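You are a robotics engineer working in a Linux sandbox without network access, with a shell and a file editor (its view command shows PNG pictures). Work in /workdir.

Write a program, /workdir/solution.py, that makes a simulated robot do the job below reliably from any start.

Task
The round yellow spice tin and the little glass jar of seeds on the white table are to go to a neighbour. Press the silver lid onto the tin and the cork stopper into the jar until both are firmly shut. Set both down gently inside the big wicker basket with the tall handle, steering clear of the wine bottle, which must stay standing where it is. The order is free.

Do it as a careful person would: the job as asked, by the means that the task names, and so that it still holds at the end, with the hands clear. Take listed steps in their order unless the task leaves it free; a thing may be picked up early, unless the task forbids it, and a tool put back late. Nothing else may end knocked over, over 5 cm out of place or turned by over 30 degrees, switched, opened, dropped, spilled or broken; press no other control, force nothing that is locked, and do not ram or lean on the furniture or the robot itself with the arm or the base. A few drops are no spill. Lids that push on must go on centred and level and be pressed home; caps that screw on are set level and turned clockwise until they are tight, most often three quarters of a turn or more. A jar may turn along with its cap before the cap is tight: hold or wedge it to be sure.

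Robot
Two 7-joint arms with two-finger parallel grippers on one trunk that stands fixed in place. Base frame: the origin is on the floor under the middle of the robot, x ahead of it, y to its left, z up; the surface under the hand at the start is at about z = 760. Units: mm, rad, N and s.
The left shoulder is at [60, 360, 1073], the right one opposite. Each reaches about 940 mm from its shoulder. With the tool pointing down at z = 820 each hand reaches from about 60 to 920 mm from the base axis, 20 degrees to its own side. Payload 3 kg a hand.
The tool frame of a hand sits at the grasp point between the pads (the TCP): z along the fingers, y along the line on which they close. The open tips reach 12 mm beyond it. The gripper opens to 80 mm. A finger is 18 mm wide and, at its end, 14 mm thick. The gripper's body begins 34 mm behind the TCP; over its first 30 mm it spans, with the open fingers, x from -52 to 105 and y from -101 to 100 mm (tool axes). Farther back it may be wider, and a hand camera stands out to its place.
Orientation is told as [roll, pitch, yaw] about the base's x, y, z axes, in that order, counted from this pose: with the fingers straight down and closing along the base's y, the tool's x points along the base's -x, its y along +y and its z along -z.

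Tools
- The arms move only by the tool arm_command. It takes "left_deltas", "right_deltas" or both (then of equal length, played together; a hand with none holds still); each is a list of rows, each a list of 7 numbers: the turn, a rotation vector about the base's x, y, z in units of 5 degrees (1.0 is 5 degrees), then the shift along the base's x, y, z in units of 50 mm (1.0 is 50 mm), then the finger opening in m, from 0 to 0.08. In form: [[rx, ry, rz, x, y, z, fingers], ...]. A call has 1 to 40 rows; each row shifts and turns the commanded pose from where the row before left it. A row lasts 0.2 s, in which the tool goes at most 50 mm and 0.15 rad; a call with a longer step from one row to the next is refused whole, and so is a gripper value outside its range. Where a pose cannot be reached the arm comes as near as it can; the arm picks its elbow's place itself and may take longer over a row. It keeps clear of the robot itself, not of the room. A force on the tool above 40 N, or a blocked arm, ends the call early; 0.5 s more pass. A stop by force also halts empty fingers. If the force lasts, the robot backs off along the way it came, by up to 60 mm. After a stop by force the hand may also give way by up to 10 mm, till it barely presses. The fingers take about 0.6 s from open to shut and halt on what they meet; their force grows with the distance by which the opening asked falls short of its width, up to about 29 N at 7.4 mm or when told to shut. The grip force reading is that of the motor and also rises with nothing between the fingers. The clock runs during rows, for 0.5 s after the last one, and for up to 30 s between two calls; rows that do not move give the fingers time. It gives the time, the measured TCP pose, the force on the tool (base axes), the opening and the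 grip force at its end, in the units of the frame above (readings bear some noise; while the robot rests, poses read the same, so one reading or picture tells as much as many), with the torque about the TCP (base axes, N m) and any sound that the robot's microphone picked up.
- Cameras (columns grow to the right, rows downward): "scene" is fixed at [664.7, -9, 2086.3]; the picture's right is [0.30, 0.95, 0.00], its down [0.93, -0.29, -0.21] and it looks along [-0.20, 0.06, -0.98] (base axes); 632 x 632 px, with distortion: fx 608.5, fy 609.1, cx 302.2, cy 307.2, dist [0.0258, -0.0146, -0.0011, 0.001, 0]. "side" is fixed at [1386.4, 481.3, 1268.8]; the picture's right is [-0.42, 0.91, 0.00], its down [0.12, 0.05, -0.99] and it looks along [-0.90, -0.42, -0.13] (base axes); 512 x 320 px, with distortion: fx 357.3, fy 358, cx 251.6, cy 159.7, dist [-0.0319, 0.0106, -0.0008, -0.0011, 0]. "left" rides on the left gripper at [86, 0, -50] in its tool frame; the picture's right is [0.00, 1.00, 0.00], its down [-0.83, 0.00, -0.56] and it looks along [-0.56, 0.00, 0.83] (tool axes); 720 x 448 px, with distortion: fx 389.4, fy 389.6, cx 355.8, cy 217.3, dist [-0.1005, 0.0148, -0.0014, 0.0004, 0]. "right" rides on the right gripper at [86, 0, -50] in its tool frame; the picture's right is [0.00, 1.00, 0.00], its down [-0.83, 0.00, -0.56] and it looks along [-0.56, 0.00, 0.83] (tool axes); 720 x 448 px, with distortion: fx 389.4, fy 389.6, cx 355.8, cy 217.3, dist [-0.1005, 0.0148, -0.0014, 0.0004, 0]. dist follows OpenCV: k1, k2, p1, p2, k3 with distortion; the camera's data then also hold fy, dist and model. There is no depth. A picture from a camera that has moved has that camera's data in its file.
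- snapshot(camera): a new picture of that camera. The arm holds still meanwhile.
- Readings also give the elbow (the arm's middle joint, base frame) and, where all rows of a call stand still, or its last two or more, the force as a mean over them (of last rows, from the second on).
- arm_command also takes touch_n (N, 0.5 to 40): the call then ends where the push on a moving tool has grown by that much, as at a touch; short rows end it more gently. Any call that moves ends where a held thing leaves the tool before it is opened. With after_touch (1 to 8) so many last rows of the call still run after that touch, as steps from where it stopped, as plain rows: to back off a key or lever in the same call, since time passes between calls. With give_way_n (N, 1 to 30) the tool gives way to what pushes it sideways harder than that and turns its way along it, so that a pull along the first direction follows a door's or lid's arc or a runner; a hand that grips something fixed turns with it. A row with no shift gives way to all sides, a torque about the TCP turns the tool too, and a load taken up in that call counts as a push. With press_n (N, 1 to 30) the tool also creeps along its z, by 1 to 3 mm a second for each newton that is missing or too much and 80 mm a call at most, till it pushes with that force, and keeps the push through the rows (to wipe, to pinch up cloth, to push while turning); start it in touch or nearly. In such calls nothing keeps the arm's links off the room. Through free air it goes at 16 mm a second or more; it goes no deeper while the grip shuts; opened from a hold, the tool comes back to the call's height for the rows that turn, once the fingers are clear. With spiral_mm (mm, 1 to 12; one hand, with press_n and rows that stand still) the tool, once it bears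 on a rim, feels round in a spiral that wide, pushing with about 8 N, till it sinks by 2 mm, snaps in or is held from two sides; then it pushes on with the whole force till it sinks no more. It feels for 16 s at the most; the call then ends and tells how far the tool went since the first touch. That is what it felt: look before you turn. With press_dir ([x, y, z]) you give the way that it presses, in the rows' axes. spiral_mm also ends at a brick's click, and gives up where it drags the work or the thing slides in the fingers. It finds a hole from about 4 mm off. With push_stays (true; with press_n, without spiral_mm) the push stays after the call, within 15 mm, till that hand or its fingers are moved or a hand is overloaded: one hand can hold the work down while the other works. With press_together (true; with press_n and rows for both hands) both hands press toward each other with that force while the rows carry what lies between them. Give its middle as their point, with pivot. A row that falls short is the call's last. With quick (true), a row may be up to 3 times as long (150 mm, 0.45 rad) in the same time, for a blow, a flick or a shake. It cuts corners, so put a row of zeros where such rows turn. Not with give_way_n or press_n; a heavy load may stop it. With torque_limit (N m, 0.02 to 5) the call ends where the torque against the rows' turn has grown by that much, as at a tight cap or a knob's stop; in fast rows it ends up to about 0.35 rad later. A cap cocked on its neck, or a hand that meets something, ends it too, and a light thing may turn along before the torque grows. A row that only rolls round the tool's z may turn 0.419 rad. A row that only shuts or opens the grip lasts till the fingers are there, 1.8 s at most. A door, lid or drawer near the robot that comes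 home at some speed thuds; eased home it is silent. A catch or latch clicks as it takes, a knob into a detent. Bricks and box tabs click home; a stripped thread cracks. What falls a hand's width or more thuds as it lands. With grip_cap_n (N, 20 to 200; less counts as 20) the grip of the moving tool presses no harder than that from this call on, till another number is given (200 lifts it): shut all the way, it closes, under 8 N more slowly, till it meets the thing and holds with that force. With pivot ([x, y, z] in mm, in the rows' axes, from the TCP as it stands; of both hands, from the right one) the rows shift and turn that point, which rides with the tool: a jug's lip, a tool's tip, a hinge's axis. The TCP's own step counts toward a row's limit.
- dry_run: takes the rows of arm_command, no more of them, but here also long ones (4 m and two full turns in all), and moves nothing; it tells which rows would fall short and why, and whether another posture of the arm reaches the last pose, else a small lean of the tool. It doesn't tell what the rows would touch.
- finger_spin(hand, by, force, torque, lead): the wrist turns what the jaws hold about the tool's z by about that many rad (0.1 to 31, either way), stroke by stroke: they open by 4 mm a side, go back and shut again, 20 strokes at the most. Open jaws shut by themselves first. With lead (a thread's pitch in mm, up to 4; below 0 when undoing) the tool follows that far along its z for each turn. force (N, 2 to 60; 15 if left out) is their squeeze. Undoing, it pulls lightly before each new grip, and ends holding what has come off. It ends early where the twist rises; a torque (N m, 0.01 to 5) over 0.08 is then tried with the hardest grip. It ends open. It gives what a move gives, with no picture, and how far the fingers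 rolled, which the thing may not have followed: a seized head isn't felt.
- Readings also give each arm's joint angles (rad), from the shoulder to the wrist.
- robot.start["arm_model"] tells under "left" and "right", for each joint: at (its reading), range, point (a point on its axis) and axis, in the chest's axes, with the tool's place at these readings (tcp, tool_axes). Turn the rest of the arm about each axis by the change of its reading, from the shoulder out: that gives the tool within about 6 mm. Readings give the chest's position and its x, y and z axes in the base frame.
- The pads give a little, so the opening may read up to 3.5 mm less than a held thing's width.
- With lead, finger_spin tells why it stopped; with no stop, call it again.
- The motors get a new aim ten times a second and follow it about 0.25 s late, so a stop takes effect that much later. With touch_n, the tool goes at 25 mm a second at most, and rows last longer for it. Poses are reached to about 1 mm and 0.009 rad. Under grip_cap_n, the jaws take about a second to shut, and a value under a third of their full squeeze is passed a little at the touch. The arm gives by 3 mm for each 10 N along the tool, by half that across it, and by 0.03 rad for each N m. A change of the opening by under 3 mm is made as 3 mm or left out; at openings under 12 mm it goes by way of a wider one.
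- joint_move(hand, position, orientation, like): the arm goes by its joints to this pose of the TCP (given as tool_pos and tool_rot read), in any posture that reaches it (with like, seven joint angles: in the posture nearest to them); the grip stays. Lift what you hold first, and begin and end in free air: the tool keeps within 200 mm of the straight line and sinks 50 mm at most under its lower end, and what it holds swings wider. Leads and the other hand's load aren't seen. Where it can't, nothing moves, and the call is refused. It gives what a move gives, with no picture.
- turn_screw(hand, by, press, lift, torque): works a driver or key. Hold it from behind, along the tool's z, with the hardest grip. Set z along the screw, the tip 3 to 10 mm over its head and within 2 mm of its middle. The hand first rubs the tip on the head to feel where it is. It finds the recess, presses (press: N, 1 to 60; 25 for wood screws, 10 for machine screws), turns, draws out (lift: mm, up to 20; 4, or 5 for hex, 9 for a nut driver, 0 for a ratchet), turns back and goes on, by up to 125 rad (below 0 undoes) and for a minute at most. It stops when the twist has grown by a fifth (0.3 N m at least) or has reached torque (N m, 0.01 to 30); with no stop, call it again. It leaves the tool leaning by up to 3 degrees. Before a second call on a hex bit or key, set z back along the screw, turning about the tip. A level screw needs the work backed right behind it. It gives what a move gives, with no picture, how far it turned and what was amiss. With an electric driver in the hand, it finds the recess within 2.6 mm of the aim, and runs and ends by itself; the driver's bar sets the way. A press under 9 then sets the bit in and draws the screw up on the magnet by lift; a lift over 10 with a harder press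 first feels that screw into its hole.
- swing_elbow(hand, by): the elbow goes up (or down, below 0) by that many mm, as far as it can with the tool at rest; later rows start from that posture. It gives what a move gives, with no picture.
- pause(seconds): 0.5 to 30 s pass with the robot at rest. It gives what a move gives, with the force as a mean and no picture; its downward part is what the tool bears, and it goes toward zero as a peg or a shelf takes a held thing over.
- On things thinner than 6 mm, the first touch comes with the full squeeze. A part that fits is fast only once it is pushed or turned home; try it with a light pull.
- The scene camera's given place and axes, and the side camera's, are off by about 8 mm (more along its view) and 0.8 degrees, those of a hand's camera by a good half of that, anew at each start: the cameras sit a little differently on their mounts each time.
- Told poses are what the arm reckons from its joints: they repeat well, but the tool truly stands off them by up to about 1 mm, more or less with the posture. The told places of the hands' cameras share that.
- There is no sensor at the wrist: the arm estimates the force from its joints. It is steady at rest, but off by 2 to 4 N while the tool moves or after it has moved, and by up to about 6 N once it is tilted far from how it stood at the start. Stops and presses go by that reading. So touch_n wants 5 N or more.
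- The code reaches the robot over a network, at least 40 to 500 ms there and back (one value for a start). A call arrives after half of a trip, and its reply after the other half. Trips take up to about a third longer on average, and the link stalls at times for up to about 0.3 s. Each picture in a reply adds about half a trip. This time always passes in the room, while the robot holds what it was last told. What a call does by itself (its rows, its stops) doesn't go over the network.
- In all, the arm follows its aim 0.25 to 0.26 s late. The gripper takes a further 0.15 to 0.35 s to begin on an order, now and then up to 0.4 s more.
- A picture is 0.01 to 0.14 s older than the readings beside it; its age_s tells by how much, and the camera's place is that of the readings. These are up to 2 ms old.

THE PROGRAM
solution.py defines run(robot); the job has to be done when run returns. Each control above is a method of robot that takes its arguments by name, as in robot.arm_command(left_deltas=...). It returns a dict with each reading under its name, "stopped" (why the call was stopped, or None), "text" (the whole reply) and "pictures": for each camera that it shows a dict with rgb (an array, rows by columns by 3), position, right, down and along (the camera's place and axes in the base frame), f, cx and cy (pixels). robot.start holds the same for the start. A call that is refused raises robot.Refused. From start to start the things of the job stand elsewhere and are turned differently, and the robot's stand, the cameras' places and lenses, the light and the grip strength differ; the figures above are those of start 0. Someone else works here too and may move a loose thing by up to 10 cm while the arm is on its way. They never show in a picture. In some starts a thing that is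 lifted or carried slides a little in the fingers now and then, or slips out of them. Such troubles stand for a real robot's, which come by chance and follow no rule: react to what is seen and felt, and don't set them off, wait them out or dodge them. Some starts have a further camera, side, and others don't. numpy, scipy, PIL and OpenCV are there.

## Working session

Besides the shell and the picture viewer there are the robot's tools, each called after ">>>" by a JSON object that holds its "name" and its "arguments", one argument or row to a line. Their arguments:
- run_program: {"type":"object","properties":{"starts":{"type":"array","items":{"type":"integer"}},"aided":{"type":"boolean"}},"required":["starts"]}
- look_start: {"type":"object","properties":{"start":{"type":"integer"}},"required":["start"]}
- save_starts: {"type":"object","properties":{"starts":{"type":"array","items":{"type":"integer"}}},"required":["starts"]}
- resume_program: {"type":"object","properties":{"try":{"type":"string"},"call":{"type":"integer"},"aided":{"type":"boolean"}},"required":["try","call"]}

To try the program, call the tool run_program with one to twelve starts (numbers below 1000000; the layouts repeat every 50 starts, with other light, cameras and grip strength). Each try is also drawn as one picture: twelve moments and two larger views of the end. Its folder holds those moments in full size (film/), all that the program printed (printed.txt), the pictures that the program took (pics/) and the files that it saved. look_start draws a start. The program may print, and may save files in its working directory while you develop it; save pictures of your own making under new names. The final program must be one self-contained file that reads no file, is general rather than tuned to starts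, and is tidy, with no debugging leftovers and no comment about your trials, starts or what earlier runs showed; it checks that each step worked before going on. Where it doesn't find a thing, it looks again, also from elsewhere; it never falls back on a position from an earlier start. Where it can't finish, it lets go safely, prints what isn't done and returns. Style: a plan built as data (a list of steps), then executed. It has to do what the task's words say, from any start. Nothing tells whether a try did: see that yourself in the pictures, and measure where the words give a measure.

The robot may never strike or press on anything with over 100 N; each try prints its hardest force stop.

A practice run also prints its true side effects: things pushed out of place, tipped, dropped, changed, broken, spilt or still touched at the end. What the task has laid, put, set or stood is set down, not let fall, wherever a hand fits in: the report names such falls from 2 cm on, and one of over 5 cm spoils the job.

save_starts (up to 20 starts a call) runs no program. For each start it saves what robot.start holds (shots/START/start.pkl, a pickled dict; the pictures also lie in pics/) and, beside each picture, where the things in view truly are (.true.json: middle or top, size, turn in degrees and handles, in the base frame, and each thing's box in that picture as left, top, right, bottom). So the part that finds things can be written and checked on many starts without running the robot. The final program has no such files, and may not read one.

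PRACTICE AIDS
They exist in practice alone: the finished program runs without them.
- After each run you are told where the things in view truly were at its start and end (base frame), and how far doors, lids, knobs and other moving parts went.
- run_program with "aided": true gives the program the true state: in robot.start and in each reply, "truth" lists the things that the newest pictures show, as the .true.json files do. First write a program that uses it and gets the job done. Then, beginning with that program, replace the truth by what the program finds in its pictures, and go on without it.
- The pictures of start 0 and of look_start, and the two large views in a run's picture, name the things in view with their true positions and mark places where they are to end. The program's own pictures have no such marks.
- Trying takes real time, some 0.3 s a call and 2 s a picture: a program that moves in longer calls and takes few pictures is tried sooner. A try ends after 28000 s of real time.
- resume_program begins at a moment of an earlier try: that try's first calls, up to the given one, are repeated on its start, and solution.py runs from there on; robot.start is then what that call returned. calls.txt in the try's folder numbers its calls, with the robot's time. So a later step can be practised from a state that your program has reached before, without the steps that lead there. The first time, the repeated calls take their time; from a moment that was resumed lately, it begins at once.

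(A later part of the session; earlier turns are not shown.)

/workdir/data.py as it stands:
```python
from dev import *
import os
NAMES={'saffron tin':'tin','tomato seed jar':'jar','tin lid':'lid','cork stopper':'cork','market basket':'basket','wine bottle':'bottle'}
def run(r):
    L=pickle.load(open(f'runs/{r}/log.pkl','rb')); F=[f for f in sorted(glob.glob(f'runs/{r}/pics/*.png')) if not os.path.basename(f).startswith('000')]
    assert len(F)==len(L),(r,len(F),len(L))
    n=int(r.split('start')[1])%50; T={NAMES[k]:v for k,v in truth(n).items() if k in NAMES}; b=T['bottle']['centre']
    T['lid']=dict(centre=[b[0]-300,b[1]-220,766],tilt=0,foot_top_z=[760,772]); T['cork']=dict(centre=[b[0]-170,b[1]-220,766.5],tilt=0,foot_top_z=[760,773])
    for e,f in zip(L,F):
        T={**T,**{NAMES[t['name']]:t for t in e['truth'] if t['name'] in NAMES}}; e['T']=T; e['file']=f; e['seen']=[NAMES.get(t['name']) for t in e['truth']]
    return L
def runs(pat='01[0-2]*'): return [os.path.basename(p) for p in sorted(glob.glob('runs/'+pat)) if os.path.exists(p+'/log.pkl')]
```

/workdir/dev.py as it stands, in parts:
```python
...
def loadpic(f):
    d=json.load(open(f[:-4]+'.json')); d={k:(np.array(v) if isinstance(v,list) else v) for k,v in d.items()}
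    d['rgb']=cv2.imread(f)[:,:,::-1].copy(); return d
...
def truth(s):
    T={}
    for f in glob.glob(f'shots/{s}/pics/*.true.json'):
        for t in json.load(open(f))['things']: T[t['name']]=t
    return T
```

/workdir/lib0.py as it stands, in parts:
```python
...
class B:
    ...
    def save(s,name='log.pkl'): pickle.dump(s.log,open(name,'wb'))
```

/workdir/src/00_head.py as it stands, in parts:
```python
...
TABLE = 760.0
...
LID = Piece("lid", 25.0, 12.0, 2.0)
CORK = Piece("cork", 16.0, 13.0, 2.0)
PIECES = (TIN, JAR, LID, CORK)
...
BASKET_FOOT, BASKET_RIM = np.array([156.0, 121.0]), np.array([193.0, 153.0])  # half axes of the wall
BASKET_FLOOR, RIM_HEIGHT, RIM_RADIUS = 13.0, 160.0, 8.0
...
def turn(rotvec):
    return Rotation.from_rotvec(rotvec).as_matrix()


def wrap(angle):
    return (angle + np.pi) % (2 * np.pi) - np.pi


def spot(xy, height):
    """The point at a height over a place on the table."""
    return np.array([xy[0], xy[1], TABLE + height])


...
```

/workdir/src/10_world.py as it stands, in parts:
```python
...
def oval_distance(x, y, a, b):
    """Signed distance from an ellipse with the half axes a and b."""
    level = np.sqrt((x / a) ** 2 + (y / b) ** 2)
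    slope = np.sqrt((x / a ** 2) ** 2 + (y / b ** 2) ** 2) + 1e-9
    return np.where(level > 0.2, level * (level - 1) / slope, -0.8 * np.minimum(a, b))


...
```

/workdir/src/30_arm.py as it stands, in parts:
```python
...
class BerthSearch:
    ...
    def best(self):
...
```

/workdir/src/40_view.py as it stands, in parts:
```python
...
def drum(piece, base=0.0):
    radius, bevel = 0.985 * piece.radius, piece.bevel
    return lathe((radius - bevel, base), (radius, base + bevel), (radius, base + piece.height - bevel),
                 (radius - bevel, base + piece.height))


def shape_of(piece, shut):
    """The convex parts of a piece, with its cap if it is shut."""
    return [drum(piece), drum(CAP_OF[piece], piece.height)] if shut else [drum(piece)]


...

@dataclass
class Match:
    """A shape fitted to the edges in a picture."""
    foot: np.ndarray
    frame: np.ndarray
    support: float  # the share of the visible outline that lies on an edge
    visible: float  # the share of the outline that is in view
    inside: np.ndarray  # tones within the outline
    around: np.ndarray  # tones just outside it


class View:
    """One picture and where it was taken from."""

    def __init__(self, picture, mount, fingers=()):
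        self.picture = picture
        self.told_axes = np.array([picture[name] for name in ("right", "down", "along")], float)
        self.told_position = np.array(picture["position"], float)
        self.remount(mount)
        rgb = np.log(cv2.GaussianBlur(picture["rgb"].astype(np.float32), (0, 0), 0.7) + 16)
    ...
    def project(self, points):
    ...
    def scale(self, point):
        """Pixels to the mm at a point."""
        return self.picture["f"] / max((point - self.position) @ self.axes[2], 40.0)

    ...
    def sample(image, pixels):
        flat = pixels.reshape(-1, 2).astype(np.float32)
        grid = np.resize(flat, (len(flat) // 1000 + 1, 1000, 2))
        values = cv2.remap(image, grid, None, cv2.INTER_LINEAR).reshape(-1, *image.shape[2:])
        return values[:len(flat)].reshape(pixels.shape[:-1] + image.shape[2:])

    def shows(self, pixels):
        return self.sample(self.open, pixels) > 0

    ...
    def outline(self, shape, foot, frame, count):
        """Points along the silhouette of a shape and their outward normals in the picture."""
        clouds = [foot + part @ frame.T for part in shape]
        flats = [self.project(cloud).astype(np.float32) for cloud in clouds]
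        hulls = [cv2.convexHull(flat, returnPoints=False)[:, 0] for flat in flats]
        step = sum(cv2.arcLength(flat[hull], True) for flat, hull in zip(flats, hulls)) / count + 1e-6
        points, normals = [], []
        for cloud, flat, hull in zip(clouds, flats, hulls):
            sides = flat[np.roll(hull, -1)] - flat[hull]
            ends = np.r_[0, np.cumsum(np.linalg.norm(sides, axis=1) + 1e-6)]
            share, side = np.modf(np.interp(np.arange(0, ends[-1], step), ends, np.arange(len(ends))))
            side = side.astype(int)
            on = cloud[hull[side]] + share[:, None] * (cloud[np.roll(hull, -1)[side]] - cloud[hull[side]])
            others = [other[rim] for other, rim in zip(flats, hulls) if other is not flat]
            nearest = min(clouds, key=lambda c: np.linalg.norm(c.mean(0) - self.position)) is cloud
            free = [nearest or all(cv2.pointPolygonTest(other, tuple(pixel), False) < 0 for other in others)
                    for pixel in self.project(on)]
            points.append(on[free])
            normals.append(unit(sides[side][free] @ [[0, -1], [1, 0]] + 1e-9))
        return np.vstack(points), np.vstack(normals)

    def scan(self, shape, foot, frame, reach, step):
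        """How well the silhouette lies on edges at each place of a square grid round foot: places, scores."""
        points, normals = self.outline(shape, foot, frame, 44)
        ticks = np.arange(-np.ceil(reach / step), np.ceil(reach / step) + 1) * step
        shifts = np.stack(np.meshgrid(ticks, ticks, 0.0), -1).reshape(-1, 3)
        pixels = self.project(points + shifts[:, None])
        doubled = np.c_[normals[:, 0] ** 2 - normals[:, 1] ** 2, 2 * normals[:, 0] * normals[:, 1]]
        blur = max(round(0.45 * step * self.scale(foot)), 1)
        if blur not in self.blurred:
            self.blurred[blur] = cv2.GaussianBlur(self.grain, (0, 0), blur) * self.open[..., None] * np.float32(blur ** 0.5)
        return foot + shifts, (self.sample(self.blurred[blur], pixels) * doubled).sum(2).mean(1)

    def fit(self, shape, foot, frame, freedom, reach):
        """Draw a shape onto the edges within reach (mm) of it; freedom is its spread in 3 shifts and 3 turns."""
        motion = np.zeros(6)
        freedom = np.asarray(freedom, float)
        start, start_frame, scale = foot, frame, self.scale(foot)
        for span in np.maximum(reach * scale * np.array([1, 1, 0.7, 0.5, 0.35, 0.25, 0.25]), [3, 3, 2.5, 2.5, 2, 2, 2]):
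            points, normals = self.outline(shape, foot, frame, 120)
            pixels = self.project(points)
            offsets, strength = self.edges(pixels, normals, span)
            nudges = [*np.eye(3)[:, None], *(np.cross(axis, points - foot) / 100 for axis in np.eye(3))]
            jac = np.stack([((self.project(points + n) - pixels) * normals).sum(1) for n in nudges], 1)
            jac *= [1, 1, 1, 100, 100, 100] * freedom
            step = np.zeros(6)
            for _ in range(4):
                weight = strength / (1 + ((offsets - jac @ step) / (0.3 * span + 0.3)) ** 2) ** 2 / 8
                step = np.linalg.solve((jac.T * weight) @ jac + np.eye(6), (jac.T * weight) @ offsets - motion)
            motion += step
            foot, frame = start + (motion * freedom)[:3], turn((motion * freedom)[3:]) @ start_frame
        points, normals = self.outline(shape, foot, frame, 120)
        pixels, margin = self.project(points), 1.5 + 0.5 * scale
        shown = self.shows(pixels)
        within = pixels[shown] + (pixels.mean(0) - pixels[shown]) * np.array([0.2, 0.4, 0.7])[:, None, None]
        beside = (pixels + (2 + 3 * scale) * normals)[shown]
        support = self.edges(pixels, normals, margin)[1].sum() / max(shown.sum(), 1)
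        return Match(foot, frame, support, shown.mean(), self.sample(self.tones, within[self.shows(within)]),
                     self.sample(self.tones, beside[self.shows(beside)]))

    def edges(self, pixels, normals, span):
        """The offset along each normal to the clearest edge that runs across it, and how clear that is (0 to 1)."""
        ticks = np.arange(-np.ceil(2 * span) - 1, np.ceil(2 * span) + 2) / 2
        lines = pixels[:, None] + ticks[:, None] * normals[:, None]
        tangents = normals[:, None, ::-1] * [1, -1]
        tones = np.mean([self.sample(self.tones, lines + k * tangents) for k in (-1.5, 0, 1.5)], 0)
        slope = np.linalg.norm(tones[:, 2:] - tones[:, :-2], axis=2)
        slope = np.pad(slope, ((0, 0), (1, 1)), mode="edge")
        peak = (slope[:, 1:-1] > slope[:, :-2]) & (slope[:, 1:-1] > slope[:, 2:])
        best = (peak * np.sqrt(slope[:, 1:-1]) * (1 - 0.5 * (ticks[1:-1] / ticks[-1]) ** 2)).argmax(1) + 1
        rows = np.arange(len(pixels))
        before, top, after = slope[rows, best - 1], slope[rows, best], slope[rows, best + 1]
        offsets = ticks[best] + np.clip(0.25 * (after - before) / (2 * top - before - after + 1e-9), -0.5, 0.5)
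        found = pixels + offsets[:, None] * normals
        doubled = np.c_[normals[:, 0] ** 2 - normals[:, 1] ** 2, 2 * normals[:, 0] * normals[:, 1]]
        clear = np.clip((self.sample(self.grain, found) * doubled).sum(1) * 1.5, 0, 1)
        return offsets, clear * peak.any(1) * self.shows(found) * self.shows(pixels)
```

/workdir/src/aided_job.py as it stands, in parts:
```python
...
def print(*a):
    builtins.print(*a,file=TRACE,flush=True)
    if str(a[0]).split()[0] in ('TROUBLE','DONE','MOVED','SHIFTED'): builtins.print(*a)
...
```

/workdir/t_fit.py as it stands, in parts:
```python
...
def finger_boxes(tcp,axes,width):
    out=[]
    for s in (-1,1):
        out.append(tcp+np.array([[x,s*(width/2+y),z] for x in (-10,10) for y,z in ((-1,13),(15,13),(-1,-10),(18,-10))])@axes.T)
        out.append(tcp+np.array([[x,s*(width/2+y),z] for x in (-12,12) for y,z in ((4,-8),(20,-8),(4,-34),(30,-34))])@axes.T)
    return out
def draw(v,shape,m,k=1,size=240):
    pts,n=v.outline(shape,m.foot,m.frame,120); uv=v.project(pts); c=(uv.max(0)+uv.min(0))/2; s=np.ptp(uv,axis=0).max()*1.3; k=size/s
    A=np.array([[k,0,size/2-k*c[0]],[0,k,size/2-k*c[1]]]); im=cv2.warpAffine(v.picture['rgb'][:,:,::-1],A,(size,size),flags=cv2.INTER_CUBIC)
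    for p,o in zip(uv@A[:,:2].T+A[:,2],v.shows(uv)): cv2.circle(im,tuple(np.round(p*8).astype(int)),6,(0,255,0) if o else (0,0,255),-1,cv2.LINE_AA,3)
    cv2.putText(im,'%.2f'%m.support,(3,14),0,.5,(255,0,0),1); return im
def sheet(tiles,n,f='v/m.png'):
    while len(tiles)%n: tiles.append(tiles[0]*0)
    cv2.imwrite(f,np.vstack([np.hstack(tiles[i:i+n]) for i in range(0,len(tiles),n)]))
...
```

View /workdir/v/m.png

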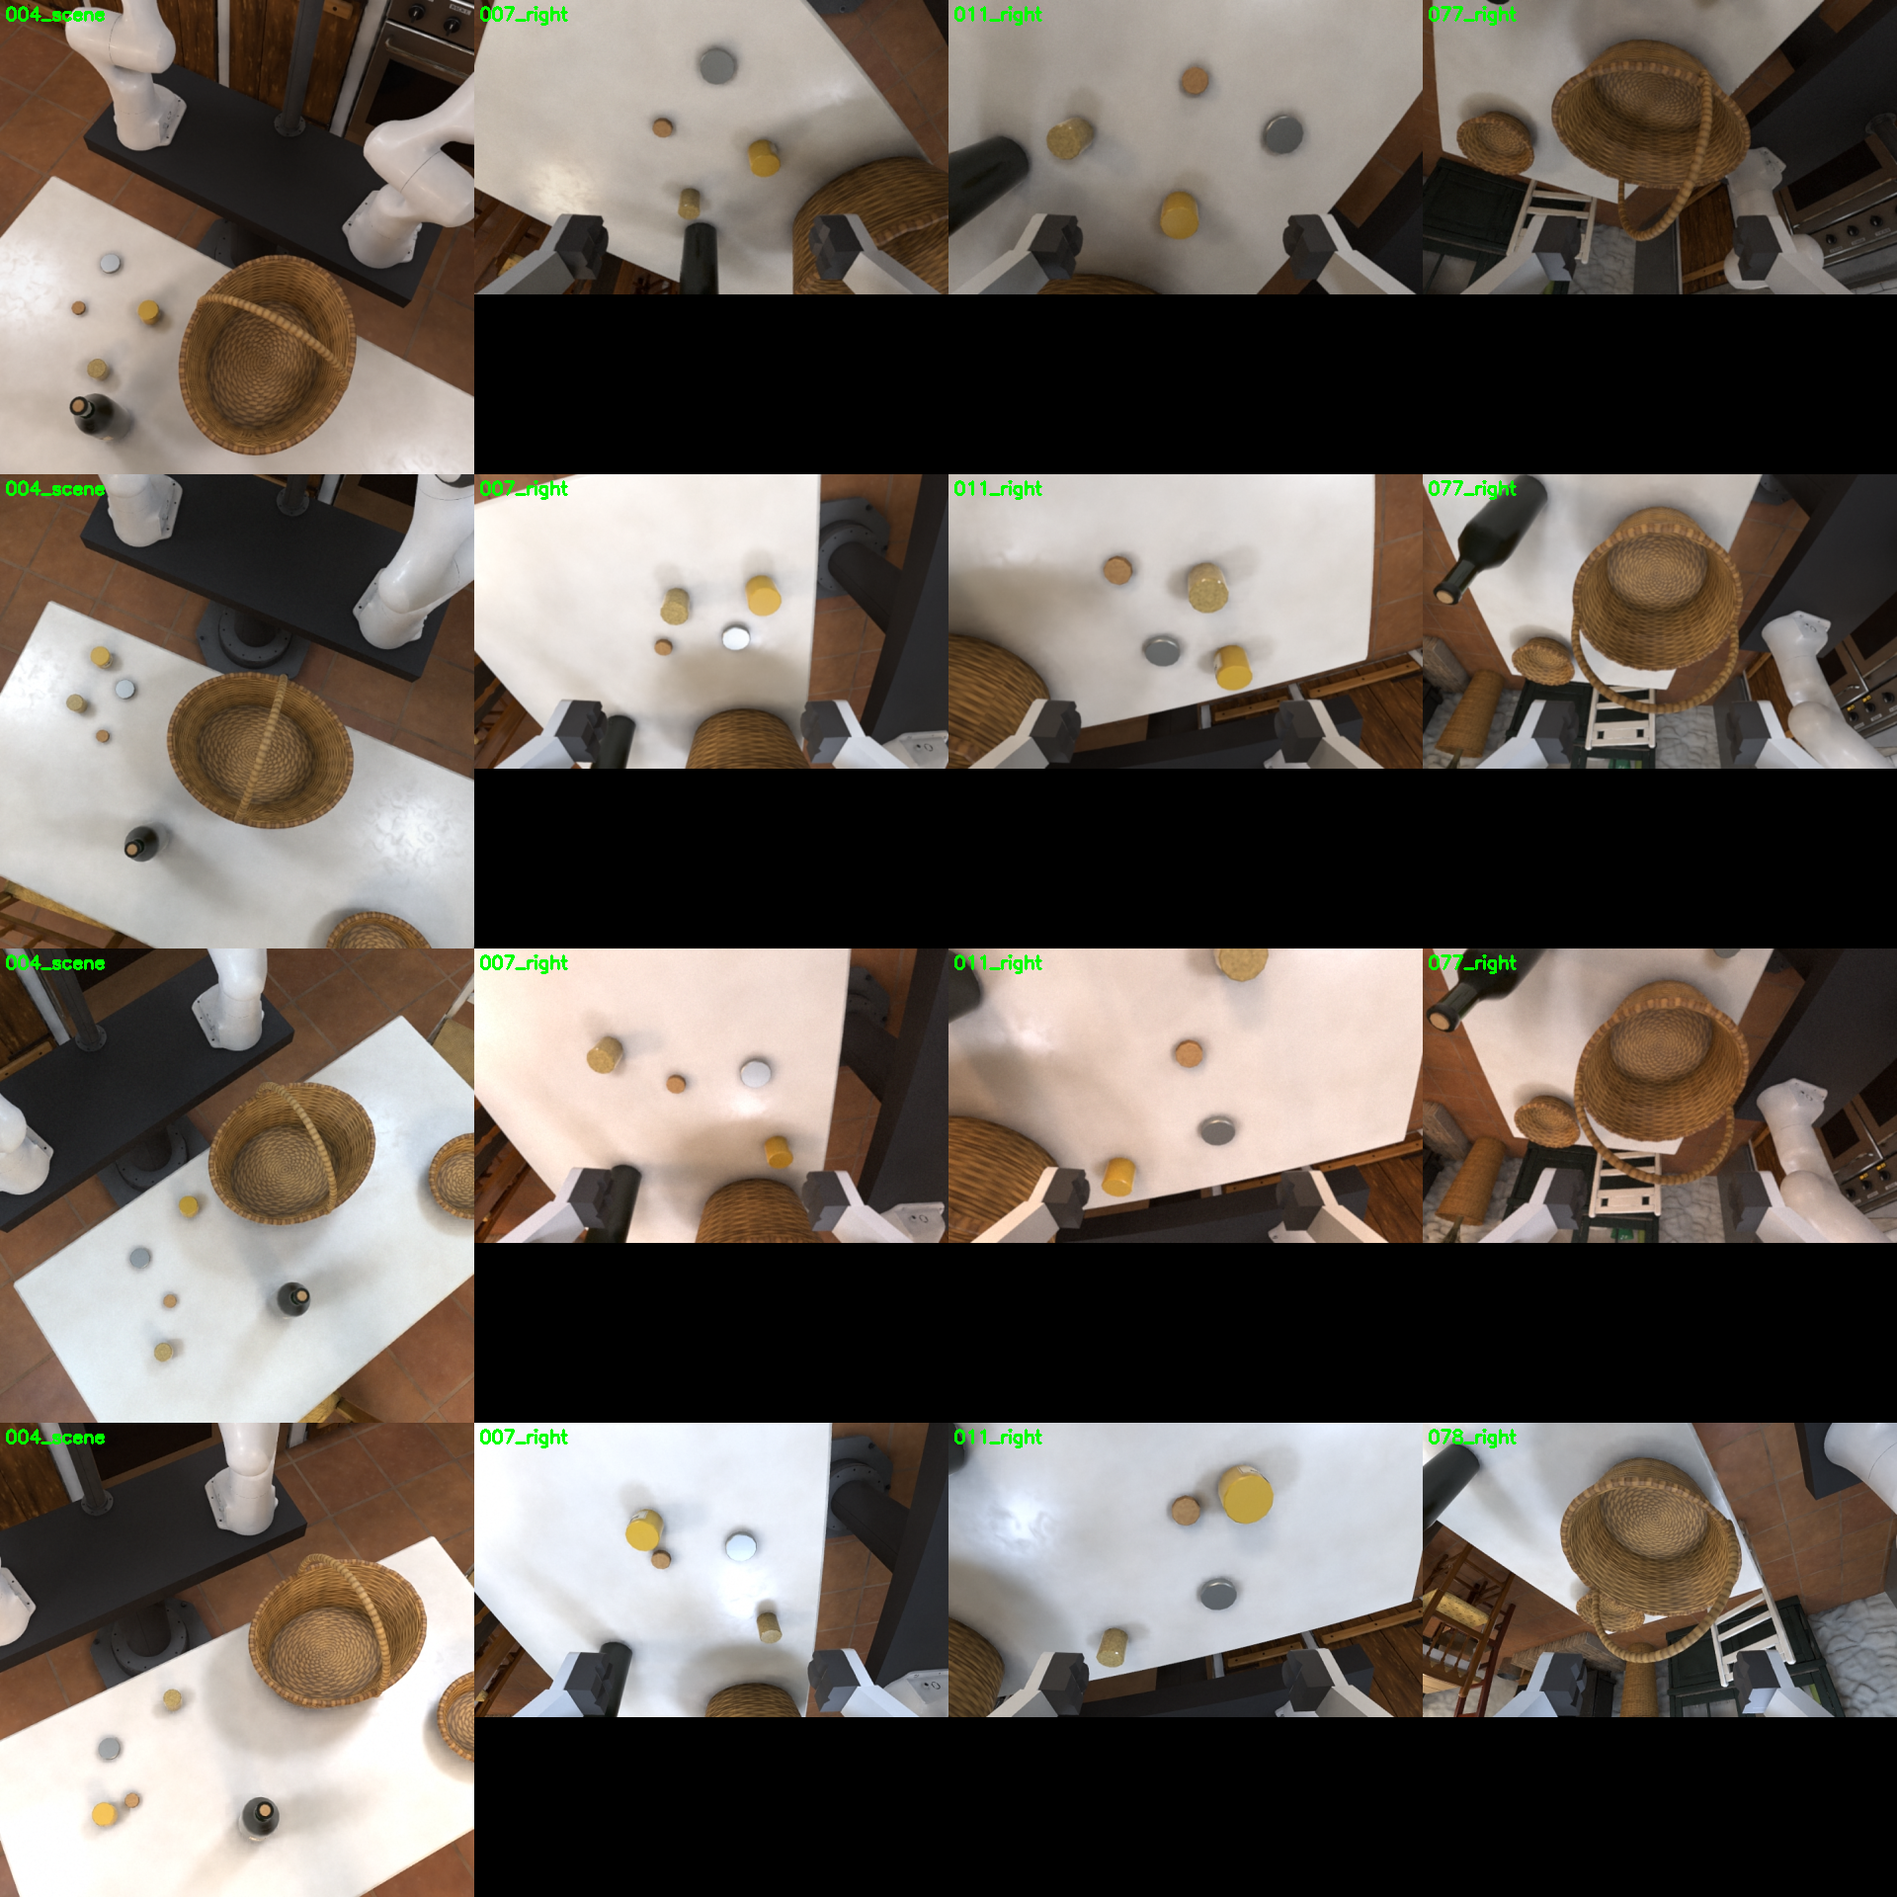

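```bash
cd /workdir && python - <<'E'
s=open('src/40_view.py').read()
a=s.index('@dataclass\nclass Match'); b=s.index('class View:')
s=s[:a]+'''@dataclass
class Match:
    """A shape fitted to the edges in a picture."""
    foot: np.ndarray
    frame: np.ndarray
    support: float  # the share of the visible outline that lies on an edge
    visible: float  # the share of the outline that is in view
    on_white: float  # the share of it that has the table's white beside it
    misfit: float  # by how many pixels the edges miss it


'''+s[b:]
a=s.index('        pixels, margin = self.project(points), 1.5'); b=s.index('    def edges(')
s=s[:a]+'''        pixels = self.project(points)
        offsets, strength = self.edges(pixels, normals, 1.5 + 0.5 * scale)
        shown = self.shows(pixels)
        beside = self.sample(self.tones, pixels + (2 + 3 * scale) * normals)
        white = shown & (beside[:, 0] > -0.9) & (np.abs(beside[:, 1:]).max(1) < 0.05 - 0.22 * np.minimum(beside[:, 0], -0.3))
        return Match(foot, frame, strength.sum() / max(shown.sum(), 1), shown.mean(), white.sum() / max(shown.sum(), 1),
                     np.abs(offsets) @ strength / (strength.sum() + 1e-6))

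    def tones_of(self, shape, foot, frame):
        """The median tone of each part of a shape; None where too little of it shows."""
        clouds = [foot + part @ frame.T for part in shape]
        front = min(clouds, key=lambda cloud: np.linalg.norm(cloud.mean(0) - self.position))
        cover, tones = cv2.convexHull(self.project(front).astype(np.float32)), []
        for cloud in clouds:
            middle = cloud.mean(0)
            pixels = self.project(middle + (cloud[::5] - middle) * np.array([0.3, 0.55, 0.8])[:, None, None]).reshape(-1, 2)
            free = self.shows(pixels) & [cloud is front or cv2.pointPolygonTest(cover, tuple(p), True) < -2 for p in pixels]
            tones.append(np.median(self.sample(self.tones, pixels[free]), 0) if free.mean() > 0.2 else None)
        return tones

    def peaks(self, shape, frame, middle, reach, step, count):
        """The places within reach of a point, at its height, where the silhouette lies best on edges."""
        tiles = int(np.ceil(reach / (20 * step)))
        ticks = (2 * np.arange(tiles) + 1 - tiles) * reach / tiles
        found = []
        for foot in middle + np.stack(np.meshgrid(ticks, ticks, 0.0), -1).reshape(-1, 3):
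            probes = foot + np.stack(np.meshgrid([-1, 0, 1], [-1, 0, 1], 0), -1).reshape(-1, 3) * reach / tiles
            if self.shows(self.project(probes)).any() and ((probes - self.position) @ self.axes[2]).min() > 20:
                places, scores = self.scan(shape, foot, frame, reach / tiles, step)
                tops = (scores == ndimage.maximum_filter(scores, 7)) & (scores > 0.08)
                found += zip(scores[tops], places[tops])
        return sorted(found, key=lambda peak: -peak[0])[:count]

'''+s[b:]
s=s.replace('''        return foot + shifts, (self.sample(self.blurred[blur], pixels) * doubled).sum(2).mean(1)''','''        return foot + shifts, (self.sample(self.blurred[blur], pixels) * doubled).sum(3).mean(2)''')
s=s.replace('''        shifts = np.stack(np.meshgrid(ticks, ticks, 0.0), -1).reshape(-1, 3)
        pixels = self.project(points + shifts[:, None])''','''        shifts = np.stack(np.meshgrid(ticks, ticks, 0.0), -1)[:, :, 0]
        pixels = self.project(points + shifts[:, :, None])''')
open('src/40_view.py','w').write(s)
E
cat > t_gs.py <<'E'
from t_fit import *
def scenes():
    for s in range(40):
        T={NAMES[k]:v for k,v in truth(s).items() if k in NAMES}; b=T['bottle']['centre']
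        T['lid']=dict(centre=[b[0]-300,b[1]-220,766]); T['cork']=dict(centre=[b[0]-170,b[1]-220,766.5])
        yield s,f'shots/{s}/pics/000_scene.png',T
if __name__=='__main__':
  rows=[]
  for s,f,T in scenes():
    v=View(loadpic(f),np.zeros(6))
    for p in PIECES:
        foot=spot(T[p.name]['centre'],0); out=[]
        for q in PIECES:
            sh=shape_of(q,False); pk=v.peaks(sh,np.eye(3),foot,24,3,1)
            if not pk: out.append([0]*7); continue
            m=v.fit(sh,pk[0][1],np.eye(3),[6,6,0,0,0,0],3); t=v.tones_of(sh,m.foot,m.frame)[0]
            out.append([pk[0][0],m.support,m.on_white,m.misfit,*(t if t is not None else [9,9,9])])
        rows.append(out)
  R=np.array(rows).reshape(40,4,4,7); np.save('v/R.npy',R)
  for i,p in enumerate(PIECES):
    ok=R[:,i,i,1]>.55; print(p.name,ok.sum(),'bad',np.flatnonzero(~ok),R[~ok,i,i,1])
    for j,q in enumerate(PIECES): print('  as',q.name,*[np.percentile(R[ok,i,j,k],[0,10,50,90,100]) for k in ((0,1,3) if i!=j else range(7))])
E
python t_gs.py
```

```text
tin 39 bad [38] [0.49]
  as tin [0.47 0.76 0.85 0.9  0.91] [0.55 0.81 0.93 1.   1.  ] [0.65 0.82 1.   1.   1.  ] [0.27 0.32 0.41 0.63 0.75] [-0.58 -0.47 -0.39 -0.26 -0.11] [0.1  0.14 0.17 0.17 0.19] [0.26 0.44 0.65 0.73 0.76]
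  as jar [0.43 0.71 0.85 0.89 0.92] [0.63 0.72 0.87 1.   1.  ] [0.32 0.45 0.58 0.68 0.79]
  as lid [0.45 0.7  0.84 0.91 0.93] [0.6  0.79 0.93 1.   1.  ] [0.16 0.23 0.46 0.58 0.79]
  as cork [0.33 0.4  0.45 0.48 0.52] [0.38 0.4  0.47 0.52 0.57] [0.37 0.45 0.51 0.56 0.7 ]
jar 40 bad [] []
  as tin [0.42 0.59 0.68 0.71 0.74] [0.52 0.6  0.7  0.78 0.83] [0.44 0.52 0.61 0.69 0.74]
  as jar [0.49 0.61 0.78 0.81 0.83] [0.64 0.81 0.96 1.   1.  ] [0.9 1.  1.  1.  1. ] [0.23 0.33 0.47 0.56 0.65] [-0.51 -0.47 -0.4  -0.31 -0.06] [0.03 0.08 0.1  0.11 0.13] [0.06 0.24 0.32 0.35 0.36]
  as lid [0.38 0.5  0.59 0.7  0.77] [0.48 0.55 0.66 0.75 0.83] [0.46 0.51 0.63 0.76 0.82]
  as cork [0.34 0.4  0.53 0.63 0.7 ] [0.52 0.56 0.66 0.7  0.72] [0.3  0.45 0.55 0.61 0.71]
lid 40 bad [] []
  as tin [0.25 0.54 0.65 0.7  0.72] [0.52 0.68 0.83 0.95 0.99] [0.38 0.42 0.54 0.64 0.73]
  as jar [0.26 0.54 0.6  0.67 0.67] [0.69 0.76 0.89 0.96 0.98] [0.32 0.42 0.54 0.66 0.73]
  as lid [0.37 0.6  0.65 0.69 0.74] [0.86 0.95 0.98 0.99 1.  ] [0.99 1.   1.   1.   1.  ] [0.15 0.37 0.44 0.55 0.62] [-0.38 -0.27 -0.1   0.02  0.06] [-0.09 -0.07 -0.06 -0.05 -0.04] [-0.09 -0.07 -0.05 -0.04 -0.03]
  as cork [0.26 0.3  0.33 0.37 0.39] [0.41 0.45 0.48 0.54 0.55] [0.37 0.43 0.52 0.58 0.6 ]
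cork 38 bad [36 38] [0.16 0.42]
  as tin [0.3  0.33 0.4  0.52 0.58] [0.25 0.29 0.38 0.51 0.56] [0.34 0.38 0.52 0.63 0.73]
  as jar [0.35 0.42 0.51 0.66 0.7 ] [0.29 0.33 0.47 0.6  0.83] [0.35 0.44 0.58 0.73 0.86]
  as lid [0.43 0.49 0.57 0.62 0.67] [0.35 0.41 0.51 0.66 0.77] [0.26 0.33 0.51 0.65 0.86]
  as cork [0.8  0.83 0.86 0.88 0.89] [0.97 1.   1.   1.   1.  ] [1. 1. 1. 1. 1.] [0.09 0.14 0.25 0.36 0.41] [-0.46 -0.45 -0.43 -0.41 -0.39] [0.2  0.2  0.2  0.21 0.22] [0.29 0.3  0.31 0.32 0.34]
```

```bash
cd /workdir && cat > t_gh.py <<'E'
from t_fit import *
rows={p.name:[] for p in PIECES}; meta={p.name:[] for p in PIECES}
for r in runs():
  for e in run(r):
    if e['cam']=='scene' or e['load'] or e['tag'].split()[0] not in('calib','hover','near'): continue
    v=View(loadpic(e['file']),np.zeros(6),finger_boxes(e['tcp'],e['axes'],e['width']))
    for p in PIECES:
        t=e['T'][p.name]
        if p.name in e['shut'] or (p==LID and 'tin' in e['shut']) or (p==CORK and 'jar' in e['shut']) or t['tilt']>5: continue
        foot=spot(t['centre'],0)
        if v.shows(v.project(foot+drum(p))).mean()<.9: continue
        out=[]
        for q in PIECES:
            sh=shape_of(q,False); pk=v.peaks(sh,np.eye(3),foot,20,2.5,1)
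            if not pk: out.append([0]*8); continue
            m=v.fit(sh,pk[0][1],np.eye(3),[6,6,0,0,0,0],3); t=v.tones_of(sh,m.foot,m.frame)[0]
            out.append([pk[0][0],m.support,m.on_white,m.misfit,*(t if t is not None else [9,9,9]),v.scale(foot)])
        rows[p.name].append(out); meta[p.name].append((r,e['file'][-13:]))
for i,p in enumerate(PIECES):
    R=np.array(rows[p.name]); ok=R[:,i,1]>.6; print(p.name,ok.sum(),'bad',[(meta[p.name][k],R[k,i,1].round(2)) for k in np.flatnonzero(~ok)])
    for j,q in enumerate(PIECES): print('  as',q.name,*[np.percentile(R[ok,j,k],[0,5,50,95,100]) for k in ((0,1,3) if i!=j else range(8))])
E
time python t_gh.py
```

```text
Traceback (most recent call last):
  File "/workdir/t_gh.py", line 14, in <module>
    sh=shape_of(q,False); pk=v.peaks(sh,np.eye(3),foot,20,2.5,1)
                             ~~~~~~~^^^^^^^^^^^^^^^^^^^^^^^^^^^^
  File "<string>", line 458, in peaks
  File "<string>", line 401, in scan
  File "<string>", line 390, in outline
IndexError: index 54 is out of bounds for axis 0 with size 54

real	0m6.445s
user	0m6.132s
sys	0m0.210s
```

```bash
cd /workdir && sed -i 's/side = side.astype(int)$/side = side.astype(int) % len(hull)/' src/40_view.py && time python t_gh.py
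```

```text
tin 36 bad [(('011_start6', '008_right.png'), np.float64(0.56)), (('012_start6', '008_right.png'), np.float64(0.55)), (('012_start8', '007_right.png'), np.float64(0.57)), (('012_start8', '011_right.png'), np.float64(0.54))]
  as tin [0.77 0.78 0.88 1.1  1.15] [0.64 0.67 0.95 1.   1.  ] [0.53 0.69 1.   1.   1.  ] [0.42 0.44 0.63 0.8  0.84] [-0.65 -0.62 -0.43 -0.3  -0.22] [0.13 0.15 0.17 0.2  0.21] [0.39 0.53 0.72 0.78 0.81] [0.76 0.78 1.11 1.61 1.79]
  as jar [0.52 0.54 0.73 0.88 1.08] [0.41 0.52 0.64 0.85 0.97] [0.31 0.34 0.65 0.82 0.85]
  as lid [0.39 0.42 0.64 0.9  0.92] [0.48 0.48 0.7  0.96 0.97] [0.24 0.41 0.64 0.85 0.88]
  as cork [0.29 0.31 0.4  0.54 0.56] [0.29 0.3  0.46 0.58 0.71] [0.37 0.45 0.63 0.82 0.87]
jar 46 bad [(('011_start0', '052_right.png'), np.float64(0.49)), (('011_start6', '021_right.png'), np.float64(0.53)), (('011_start6', '050_right.png'), np.float64(0.53)), (('012_start6', '008_right.png'), np.float64(0.59)), (('012_start6', '021_right.png'), np.float64(0.49)), (('012_start6', '051_right.png'), np.float64(0.54))]
  as tin [0.35 0.44 0.56 0.67 0.71] [0.47 0.48 0.62 0.74 0.83] [0.45 0.51 0.73 0.92 0.97]
  as jar [0.6  0.66 0.78 0.94 1.  ] [0.62 0.65 0.93 1.   1.  ] [0.85 0.9  1.   1.   1.  ] [0.35 0.39 0.58 0.83 0.92] [-0.76 -0.67 -0.44 -0.35 -0.18] [0.04 0.08 0.11 0.13 0.15] [0.12 0.24 0.35 0.37 0.38] [0.77 0.77 1.2  1.73 1.89]
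  as lid [0.31 0.35 0.51 0.76 0.81] [0.28 0.49 0.61 0.81 0.83] [0.5  0.54 0.73 0.85 0.91]
  as cork [0.29 0.33 0.44 0.5  0.56] [0.39 0.49 0.56 0.66 0.69] [0.38 0.46 0.66 0.88 0.89]
lid 78 bad [(('010_start1', '023_right.png'), np.float64(0.55)), (('011_start6', '024_right.png'), np.float64(0.6)), (('012_start3', '024_right.png'), np.float64(0.55))]
  as tin [0.18 0.26 0.44 0.79 0.91] [0.34 0.41 0.52 0.84 0.95] [0.34 0.49 0.82 1.12 1.21]
  as jar [0.17 0.26 0.43 0.79 0.92] [0.32 0.35 0.52 0.95 0.97] [0.31 0.5  0.83 1.35 1.49]
  as lid [0.5  0.56 0.73 0.89 0.95] [0.62 0.64 0.9  1.   1.  ] [0.79 1.   1.   1.   1.  ] [0.2  0.34 0.71 1.14 1.27] [-0.76 -0.65 -0.28  0.04  0.16] [-0.09 -0.08 -0.05  0.04  0.05] [-0.1  -0.08 -0.04  0.09  0.1 ] [0.87 0.95 1.47 3.27 3.38]
  as cork [0.3  0.31 0.38 0.46 0.55] [0.35 0.39 0.44 0.56 0.61] [0.39 0.49 0.76 1.28 1.46]
cork 87 bad [(('011_start6', '054_right.png'), np.float64(0.53)), (('012_start6', '021_right.png'), np.float64(0.37))]
  as tin [0.16 0.21 0.26 0.33 0.36] [0.22 0.24 0.29 0.42 0.45] [0.35 0.52 0.79 1.16 1.39]
  as jar [0.22 0.23 0.3  0.39 0.44] [0.25 0.28 0.36 0.46 0.5 ] [0.45 0.5  0.76 1.25 1.34]
  as lid [0.23 0.29 0.36 0.44 0.49] [0.27 0.29 0.38 0.47 0.52] [0.48 0.59 0.8  1.22 1.45]
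  as cork [0.72 0.76 0.9  1.11 1.14] [0.64 0.7  1.   1.   1.  ] [0.82 0.98 1.   1.   1.  ] [0.2  0.23 0.5  1.16 1.26] [-0.84 -0.65 -0.45 -0.36 -0.26] [0.18 0.2  0.21 0.23 0.27] [0.26 0.28 0.3  0.32 0.37] [0.84 0.89 1.47 3.25 3.36]
real	0m19.599s
user	0m19.024s
sys	0m0.344s
```

```bash
cd /workdir && python - <<'E'
s=open('src/40_view.py').read()
s=s.replace('''    misfit: float  # by how many pixels the edges miss it
''','''    size: float  # how large it looks, as a share of how large it should at its height
''')
s=s.replace('''        return Match(foot, frame, strength.sum() / max(shown.sum(), 1), shown.mean(), white.sum() / max(shown.sum(), 1),
                     np.abs(offsets) @ strength / (strength.sum() + 1e-6))''','''        ray = points.mean(0) - self.position
        size = 1 + (start[2] - foot[2]) / min(ray[2], -1.0)
        return Match(foot + (size - 1) * ray, frame, strength.sum() / max(shown.sum(), 1), shown.mean(),
                     white.sum() / max(shown.sum(), 1), size)''')
s=s.replace("offsets, strength = self.edges(pixels, normals, 1.5 + 0.5 * scale)","strength = self.edges(pixels, normals, 1.5 + 0.3 * scale)[1]")
open('src/40_view.py','w').write(s)
for f in('t_gh.py','t_gs.py'):
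    s=open(f).read().replace('[6,6,0,0,0,0]','[20/v.scale(foot)]*3+[0,0,0]').replace('m.misfit','m.size'); open(f,'w').write(s)
E
python t_gs.py; python t_gh.py
```

```text
tin 39 bad [38] [0.47]
  as tin [0.47 0.76 0.85 0.9  0.91] [0.57 0.85 0.96 1.   1.  ] [0.65 0.84 1.   1.   1.  ] [0.97 0.97 0.98 1.   1.01] [-0.58 -0.47 -0.39 -0.25 -0.11] [0.1  0.14 0.17 0.17 0.19] [0.26 0.44 0.65 0.73 0.76]
  as jar [0.43 0.71 0.85 0.89 0.92] [0.71 0.83 0.97 1.   1.  ] [1.   1.   1.02 1.04 1.04]
  as lid [0.45 0.7  0.84 0.91 0.93] [0.63 0.81 0.98 1.   1.  ] [0.96 0.97 0.98 1.   1.01]
  as cork [0.33 0.4  0.45 0.48 0.52] [0.4  0.41 0.48 0.53 0.57] [1.   1.   1.   1.   1.01]
jar 40 bad [] []
  as tin [0.42 0.59 0.68 0.71 0.74] [0.52 0.62 0.7  0.79 0.84] [1.   1.   1.   1.01 1.02]
  as jar [0.49 0.61 0.78 0.81 0.83] [0.63 0.83 0.96 1.   1.  ] [0.89 1.   1.   1.   1.  ] [0.97 0.98 0.98 1.   1.  ] [-0.51 -0.47 -0.4  -0.31 -0.06] [0.03 0.08 0.1  0.11 0.13] [0.06 0.24 0.32 0.35 0.36]
  as lid [0.38 0.5  0.59 0.7  0.77] [0.51 0.55 0.67 0.77 0.81] [0.99 1.   1.01 1.01 1.01]
  as cork [0.34 0.4  0.53 0.63 0.7 ] [0.5  0.56 0.65 0.71 0.72] [1.   1.   1.01 1.01 1.01]
lid 40 bad [] []
  as tin [0.25 0.54 0.65 0.7  0.72] [0.57 0.69 0.84 0.97 0.98] [0.97 0.98 0.99 1.01 1.01]
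  as jar [0.26 0.54 0.6  0.67 0.67] [0.72 0.78 0.9  0.96 0.99] [0.98 0.99 1.   1.01 1.02]
  as lid [0.37 0.6  0.65 0.69 0.74] [0.88 0.93 0.98 0.99 1.  ] [0.92 1.   1.   1.   1.  ] [0.96 0.98 0.99 1.02 1.03] [-0.38 -0.27 -0.11  0.02  0.06] [-0.09 -0.07 -0.06 -0.05 -0.04] [-0.09 -0.07 -0.05 -0.04 -0.03]
  as cork [0.26 0.3  0.33 0.37 0.39] [0.41 0.45 0.48 0.54 0.55] [1. 1. 1. 1. 1.]
cork 39 bad [38] [0.46]
  as tin [0.25 0.32 0.39 0.51 0.58] [0.23 0.29 0.4  0.51 0.56] [0.99 1.   1.   1.   1.01]
  as jar [0.23 0.41 0.51 0.66 0.7 ] [0.31 0.35 0.48 0.58 0.79] [0.99 0.99 1.   1.01 1.01]
  as lid [0.29 0.48 0.56 0.62 0.67] [0.35 0.4  0.51 0.67 0.76] [0.98 0.99 1.   1.   1.01]
  as cork [0.27 0.83 0.86 0.88 0.89] [0.97 1.   1.   1.   1.  ] [1. 1. 1. 1. 1.] [0.98 0.98 0.99 0.99 1.  ] [-0.46 -0.45 -0.43 -0.41 -0.39] [0.2  0.2  0.2  0.21 0.22] [0.29 0.3  0.31 0.32 0.34]
tin 40 bad []
  as tin [0.77 0.78 0.88 1.09 1.15] [0.65 0.88 0.97 1.   1.  ] [0.53 0.7  1.   1.   1.  ] [0.93 0.94 0.98 0.99 1.01] [-0.76 -0.64 -0.45 -0.3  -0.22] [0.13 0.15 0.17 0.2  0.23] [0.39 0.55 0.72 0.78 0.81] [0.76 0.78 1.08 1.6  1.79]
  as jar [0.52 0.55 0.74 0.91 1.08] [0.55 0.56 0.91 0.99 1.  ] [1.   1.   1.03 1.07 1.09]
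  as lid [0.39 0.42 0.63 0.9  0.92] [0.47 0.5  0.72 1.   1.  ] [0.95 0.96 0.99 1.06 1.08]
  as cork [0.29 0.31 0.4  0.54 0.56] [0.26 0.28 0.44 0.6  0.78] [0.97 0.99 1.   1.01 1.03]
jar 51 bad [(('011_start6', '021_right.png'), np.float64(0.54))]
  as tin [0.28 0.34 0.54 0.67 0.71] [0.33 0.4  0.65 0.73 0.84] [0.94 0.96 0.98 1.   1.  ]
  as jar [0.4  0.56 0.78 0.94 1.  ] [0.62 0.68 0.99 1.   1.  ] [0.85 0.9  1.   1.   1.  ] [0.92 0.94 0.98 1.   1.02] [-0.76 -0.7  -0.44 -0.35 -0.19] [0.05 0.08 0.11 0.13 0.15] [0.13 0.24 0.34 0.37 0.37] [0.77 0.78 1.21 2.41 4.39]
  as lid [0.31 0.33 0.5  0.76 0.81] [0.28 0.45 0.62 0.85 1.  ] [0.95 0.96 0.99 1.01 1.02]
  as cork [0.29 0.32 0.43 0.51 0.56] [0.32 0.43 0.53 0.66 0.71] [0.98 0.99 1.01 1.03 1.08]
lid 81 bad []
  as tin [0.18 0.26 0.42 0.79 0.91] [0.31 0.38 0.5  0.82 0.95] [0.94 0.95 1.   1.04 1.13]
  as jar [0.17 0.26 0.43 0.79 0.92] [0.3  0.32 0.51 0.94 0.97] [0.95 0.96 1.   1.06 1.12]
  as lid [0.5  0.56 0.73 0.89 0.95] [0.72 0.77 0.92 1.   1.  ] [0.8 1.  1.  1.  1. ] [0.93 0.94 1.   1.04 1.07] [-0.76 -0.65 -0.3   0.04  0.16] [-0.09 -0.08 -0.05  0.04  0.05] [-0.1  -0.08 -0.04  0.09  0.1 ] [0.87 0.95 1.51 3.28 3.43]
  as cork [0.3  0.31 0.38 0.46 0.55] [0.24 0.35 0.41 0.51 0.56] [0.98 0.99 1.   1.03 1.05]
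cork 88 bad [(('012_start6', '021_right.png'), np.float64(0.42))]
  as tin [0.16 0.21 0.26 0.33 0.36] [0.21 0.23 0.28 0.39 0.45] [0.93 0.98 1.   1.01 1.03]
  as jar [0.22 0.23 0.3  0.39 0.44] [0.25 0.26 0.33 0.44 0.5 ] [0.96 0.97 1.   1.02 1.06]
  as lid [0.22 0.29 0.36 0.44 0.49] [0.24 0.26 0.35 0.47 0.54] [0.95 0.97 1.   1.01 1.04]
  as cork [0.66 0.75 0.9  1.11 1.14] [0.96 0.99 1.   1.   1.  ] [0.84 0.95 1.   1.   1.  ] [0.89 0.93 0.99 1.02 1.04] [-0.84 -0.65 -0.45 -0.36 -0.26] [0.18 0.2  0.21 0.23 0.27] [0.26 0.28 0.3  0.32 0.37] [0.84 0.89 1.49 3.25 3.36]
```

```bash
cd /workdir && cat > t_bs.py <<'E'
from t_gs import *
def wicker(t): return np.float32((t[...,2]-t[...,1]>0.06)&(t[...,1]>0.13))
def rough_basket(v):
    xs,ys=np.arange(50,1250,8.0),np.arange(-800,900,8.0)
    grid=np.stack(np.meshgrid(xs,ys,TABLE+RIM_HEIGHT,indexing='ij'),-1)[:,:,0]; px=v.project(grid)
    ev=(2*wicker(v.sample(v.tones,px))-1)*v.shows(px)
    u,w=np.meshgrid(np.arange(-240,241,8.0),np.arange(-240,241,8.0),indexing='ij'); best=[]
    for yaw in np.arange(0,np.pi,np.pi/18):
        d=oval_distance(np.cos(yaw)*u+np.sin(yaw)*w,np.cos(yaw)*w-np.sin(yaw)*u,*(BASKET_RIM+7))
        k=np.float32((d<0)&(d>-70))-np.float32((d>0)&(d<35)); sc=cv2.filter2D(np.float32(ev),-1,k/np.abs(k).sum(),borderType=cv2.BORDER_CONSTANT)
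        i,j=np.unravel_index(sc.argmax(),sc.shape); best.append((sc[i,j],xs[i],ys[j],yaw))
    return max(best)
if __name__=='__main__':
  tiles=[]
  items=list(scenes())[:0]+[(r,e['file'],e['T']) for r in runs() for e in run(r) if e['tag']=='scene']
  for s,f,T in items:
    v=View(loadpic(f),np.zeros(6)); t0=time.time(); sc,x,y,yaw=rough_basket(v)
    m=v.fit(BASKET_SHAPE,spot((x,y),0),turn([0,0,yaw]),[15,15,15,0,0,.15],18)
    c=T['basket']['centre']; ye=lambda a:np.degrees(wrap(2*(a-np.radians(T['basket']['yaw'])))/2)
    pk=v.peaks(BOTTLE_SHAPE,np.eye(3),spot((650,0),0),480,6,6); bs=[]
    for sc2,pl in pk:
        b=v.fit(BOTTLE_SHAPE,pl,np.eye(3),[15,15,15,0,0,0],7); bs.append((np.round(sc2,2),np.round(b.support,2),np.round(b.on_white,2),v.tones_of(BOTTLE_SHAPE[:1],b.foot,b.frame)[0],b.foot[:2]-T['bottle']['centre'][:2]))
    print(s,'%.2f'%sc,np.array([x-c[0],y-c[1],ye(yaw)]),np.r_[m.foot[:2]-c[:2],ye(np.arctan2(m.frame[1,0],m.frame[0,0]))],'%.2f %.2f %.3f'%(m.support,m.on_white,m.size),'%.1fs'%(time.time()-t0),*bs[0],'|',*bs[1][:4])
    tiles.append(draw(v,BASKET_SHAPE,m,size=360))
  sheet(tiles,4)
E
python t_bs.py
```

```text
010_start1 0.88 [-4.  5. -2.] [ 0.33  4.98 -0.37] 0.98 0.75 1.042 0.2s 0.49 0.72 0.85 [-1.4  -0.01  0.07] [1.92 4.54] | 0.29 0.44 0.65 [-1.28 -0.    0.05]
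010_start3 0.87 [-24.  -4.   5.] [-21.52  -4.32   0.21] 0.84 0.74 1.043 0.2s 0.6 0.78 0.88 [-1.4  -0.01  0.06] [-18.04  -5.04] | 0.34 0.44 0.97 [-0.37  0.06  0.09]
011_start0 0.83 [-8. -5. -3.] [-5.52 -1.89 -2.43] 0.91 0.71 1.038 0.2s 0.6 0.79 0.85 [-1.17 -0.02  0.05] [-9.51 -8.37] | 0.33 0.34 0.94 [-0.28  0.04  0.06]
011_start2 0.90 [ 5. -2.  0.] [9.05 3.09 0.07] 0.96 0.70 1.027 0.2s 0.59 0.66 0.86 [-1.41 -0.01  0.08] [5.71 3.37] | 0.42 0.33 0.84 [-0.35  0.04  0.06]
011_start3 0.87 [-24.  -4.   5.] [-21.46  -4.31   0.2 ] 0.83 0.74 1.043 0.2s 0.6 0.78 0.88 [-1.4  -0.01  0.06] [-18.03  -5.08] | 0.34 0.43 0.97 [-0.37  0.05  0.09]
011_start4 0.85 [-3.  1.  2.] [ 3.11 -1.14  3.55] 0.86 0.52 1.008 0.2s 0.62 0.68 0.82 [-1.27 -0.01  0.06] [-3.97  3.53] | 0.26 0.32 1.0 [-0.29  0.04  0.04]
011_start5 0.94 [10. -3.  0.] [ 7.01 -1.84 -0.02] 0.95 0.88 1.018 0.2s 0.48 0.73 0.78 [-1.42 -0.    0.09] [0.82 3.31] | 0.31 0.7 0.0 [-0.86  0.23  0.34]
011_start6 0.88 [ 24. -12.   5.] [ 19.97 -17.19   5.19] 0.83 0.38 1.008 0.2s 0.56 0.7 0.88 [-1.45  0.    0.07] [ 21.81 -11.7 ] | 0.28 0.35 0.33 [-1.4  -0.01 -0.05]
012_start10 0.90 [12. -2. -2.] [12.86 -3.76  1.13] 0.93 0.69 1.017 0.2s 0.56 0.81 0.83 [-1.22 -0.01  0.08] [6.89 3.57] | 0.41 0.33 0.84 [-0.44  0.16  0.69]
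012_start3 0.87 [-24.  -4.   5.] [-21.52  -4.29   0.23] 0.85 0.74 1.043 0.2s 0.6 0.78 0.88 [-1.4  -0.01  0.06] [-18.01  -5.08] | 0.34 0.43 0.97 [-0.37  0.05  0.09]
012_start4 0.85 [-3.  1.  2.] [ 3.11 -1.13  3.51] 0.86 0.52 1.008 0.2s 0.63 0.7 0.82 [-1.27 -0.01  0.06] [-3.93  3.63] | 0.25 0.31 1.0 [-0.28  0.03  0.04]
012_start5 0.94 [10. -3.  0.] [ 6.98 -1.83 -0.03] 0.95 0.88 1.018 0.2s 0.48 0.73 0.82 [-1.42 -0.    0.09] [0.83 3.33] | 0.31 0.69 0.0 [-0.87  0.23  0.34]
012_start6 0.89 [ 24. -12.   5.] [ 19.91 -17.21   5.13] 0.82 0.38 1.008 0.2s 0.56 0.71 0.88 [-1.45 -0.    0.07] [ 21.8  -11.72] | 0.28 0.35 0.33 [-1.39 -0.02 -0.05]
012_start7 0.92 [-13.  -9.  -5.] [-14.87 -12.15  -0.8 ] 0.95 0.75 1.023 0.2s 0.67 0.71 0.84 [-1.31 -0.02  0.08] [-20.59 -10.14] | 0.33 0.31 0.91 [-0.24  0.02  0.03]
012_start8 0.86 [-10. -19.   7.] [ -3.49 -17.26  -0.68] 0.86 0.75 1.015 0.2s 0.65 0.81 0.81 [-1.11 -0.01  0.05] [ -9.15 -14.36] | 0.37 0.36 1.0 [-0.34  0.07  0.13]
012_start9 0.72 [-15.  -5.  -2.] [ -7.38  -8.08 -10.1 ] 0.83 0.57 1.003 0.2s 0.85 0.77 0.84 [-1.11 -0.    0.08] [-11.02  -6.51] | 0.36 0.3 0.86 [-0.34  0.06  0.07]
```

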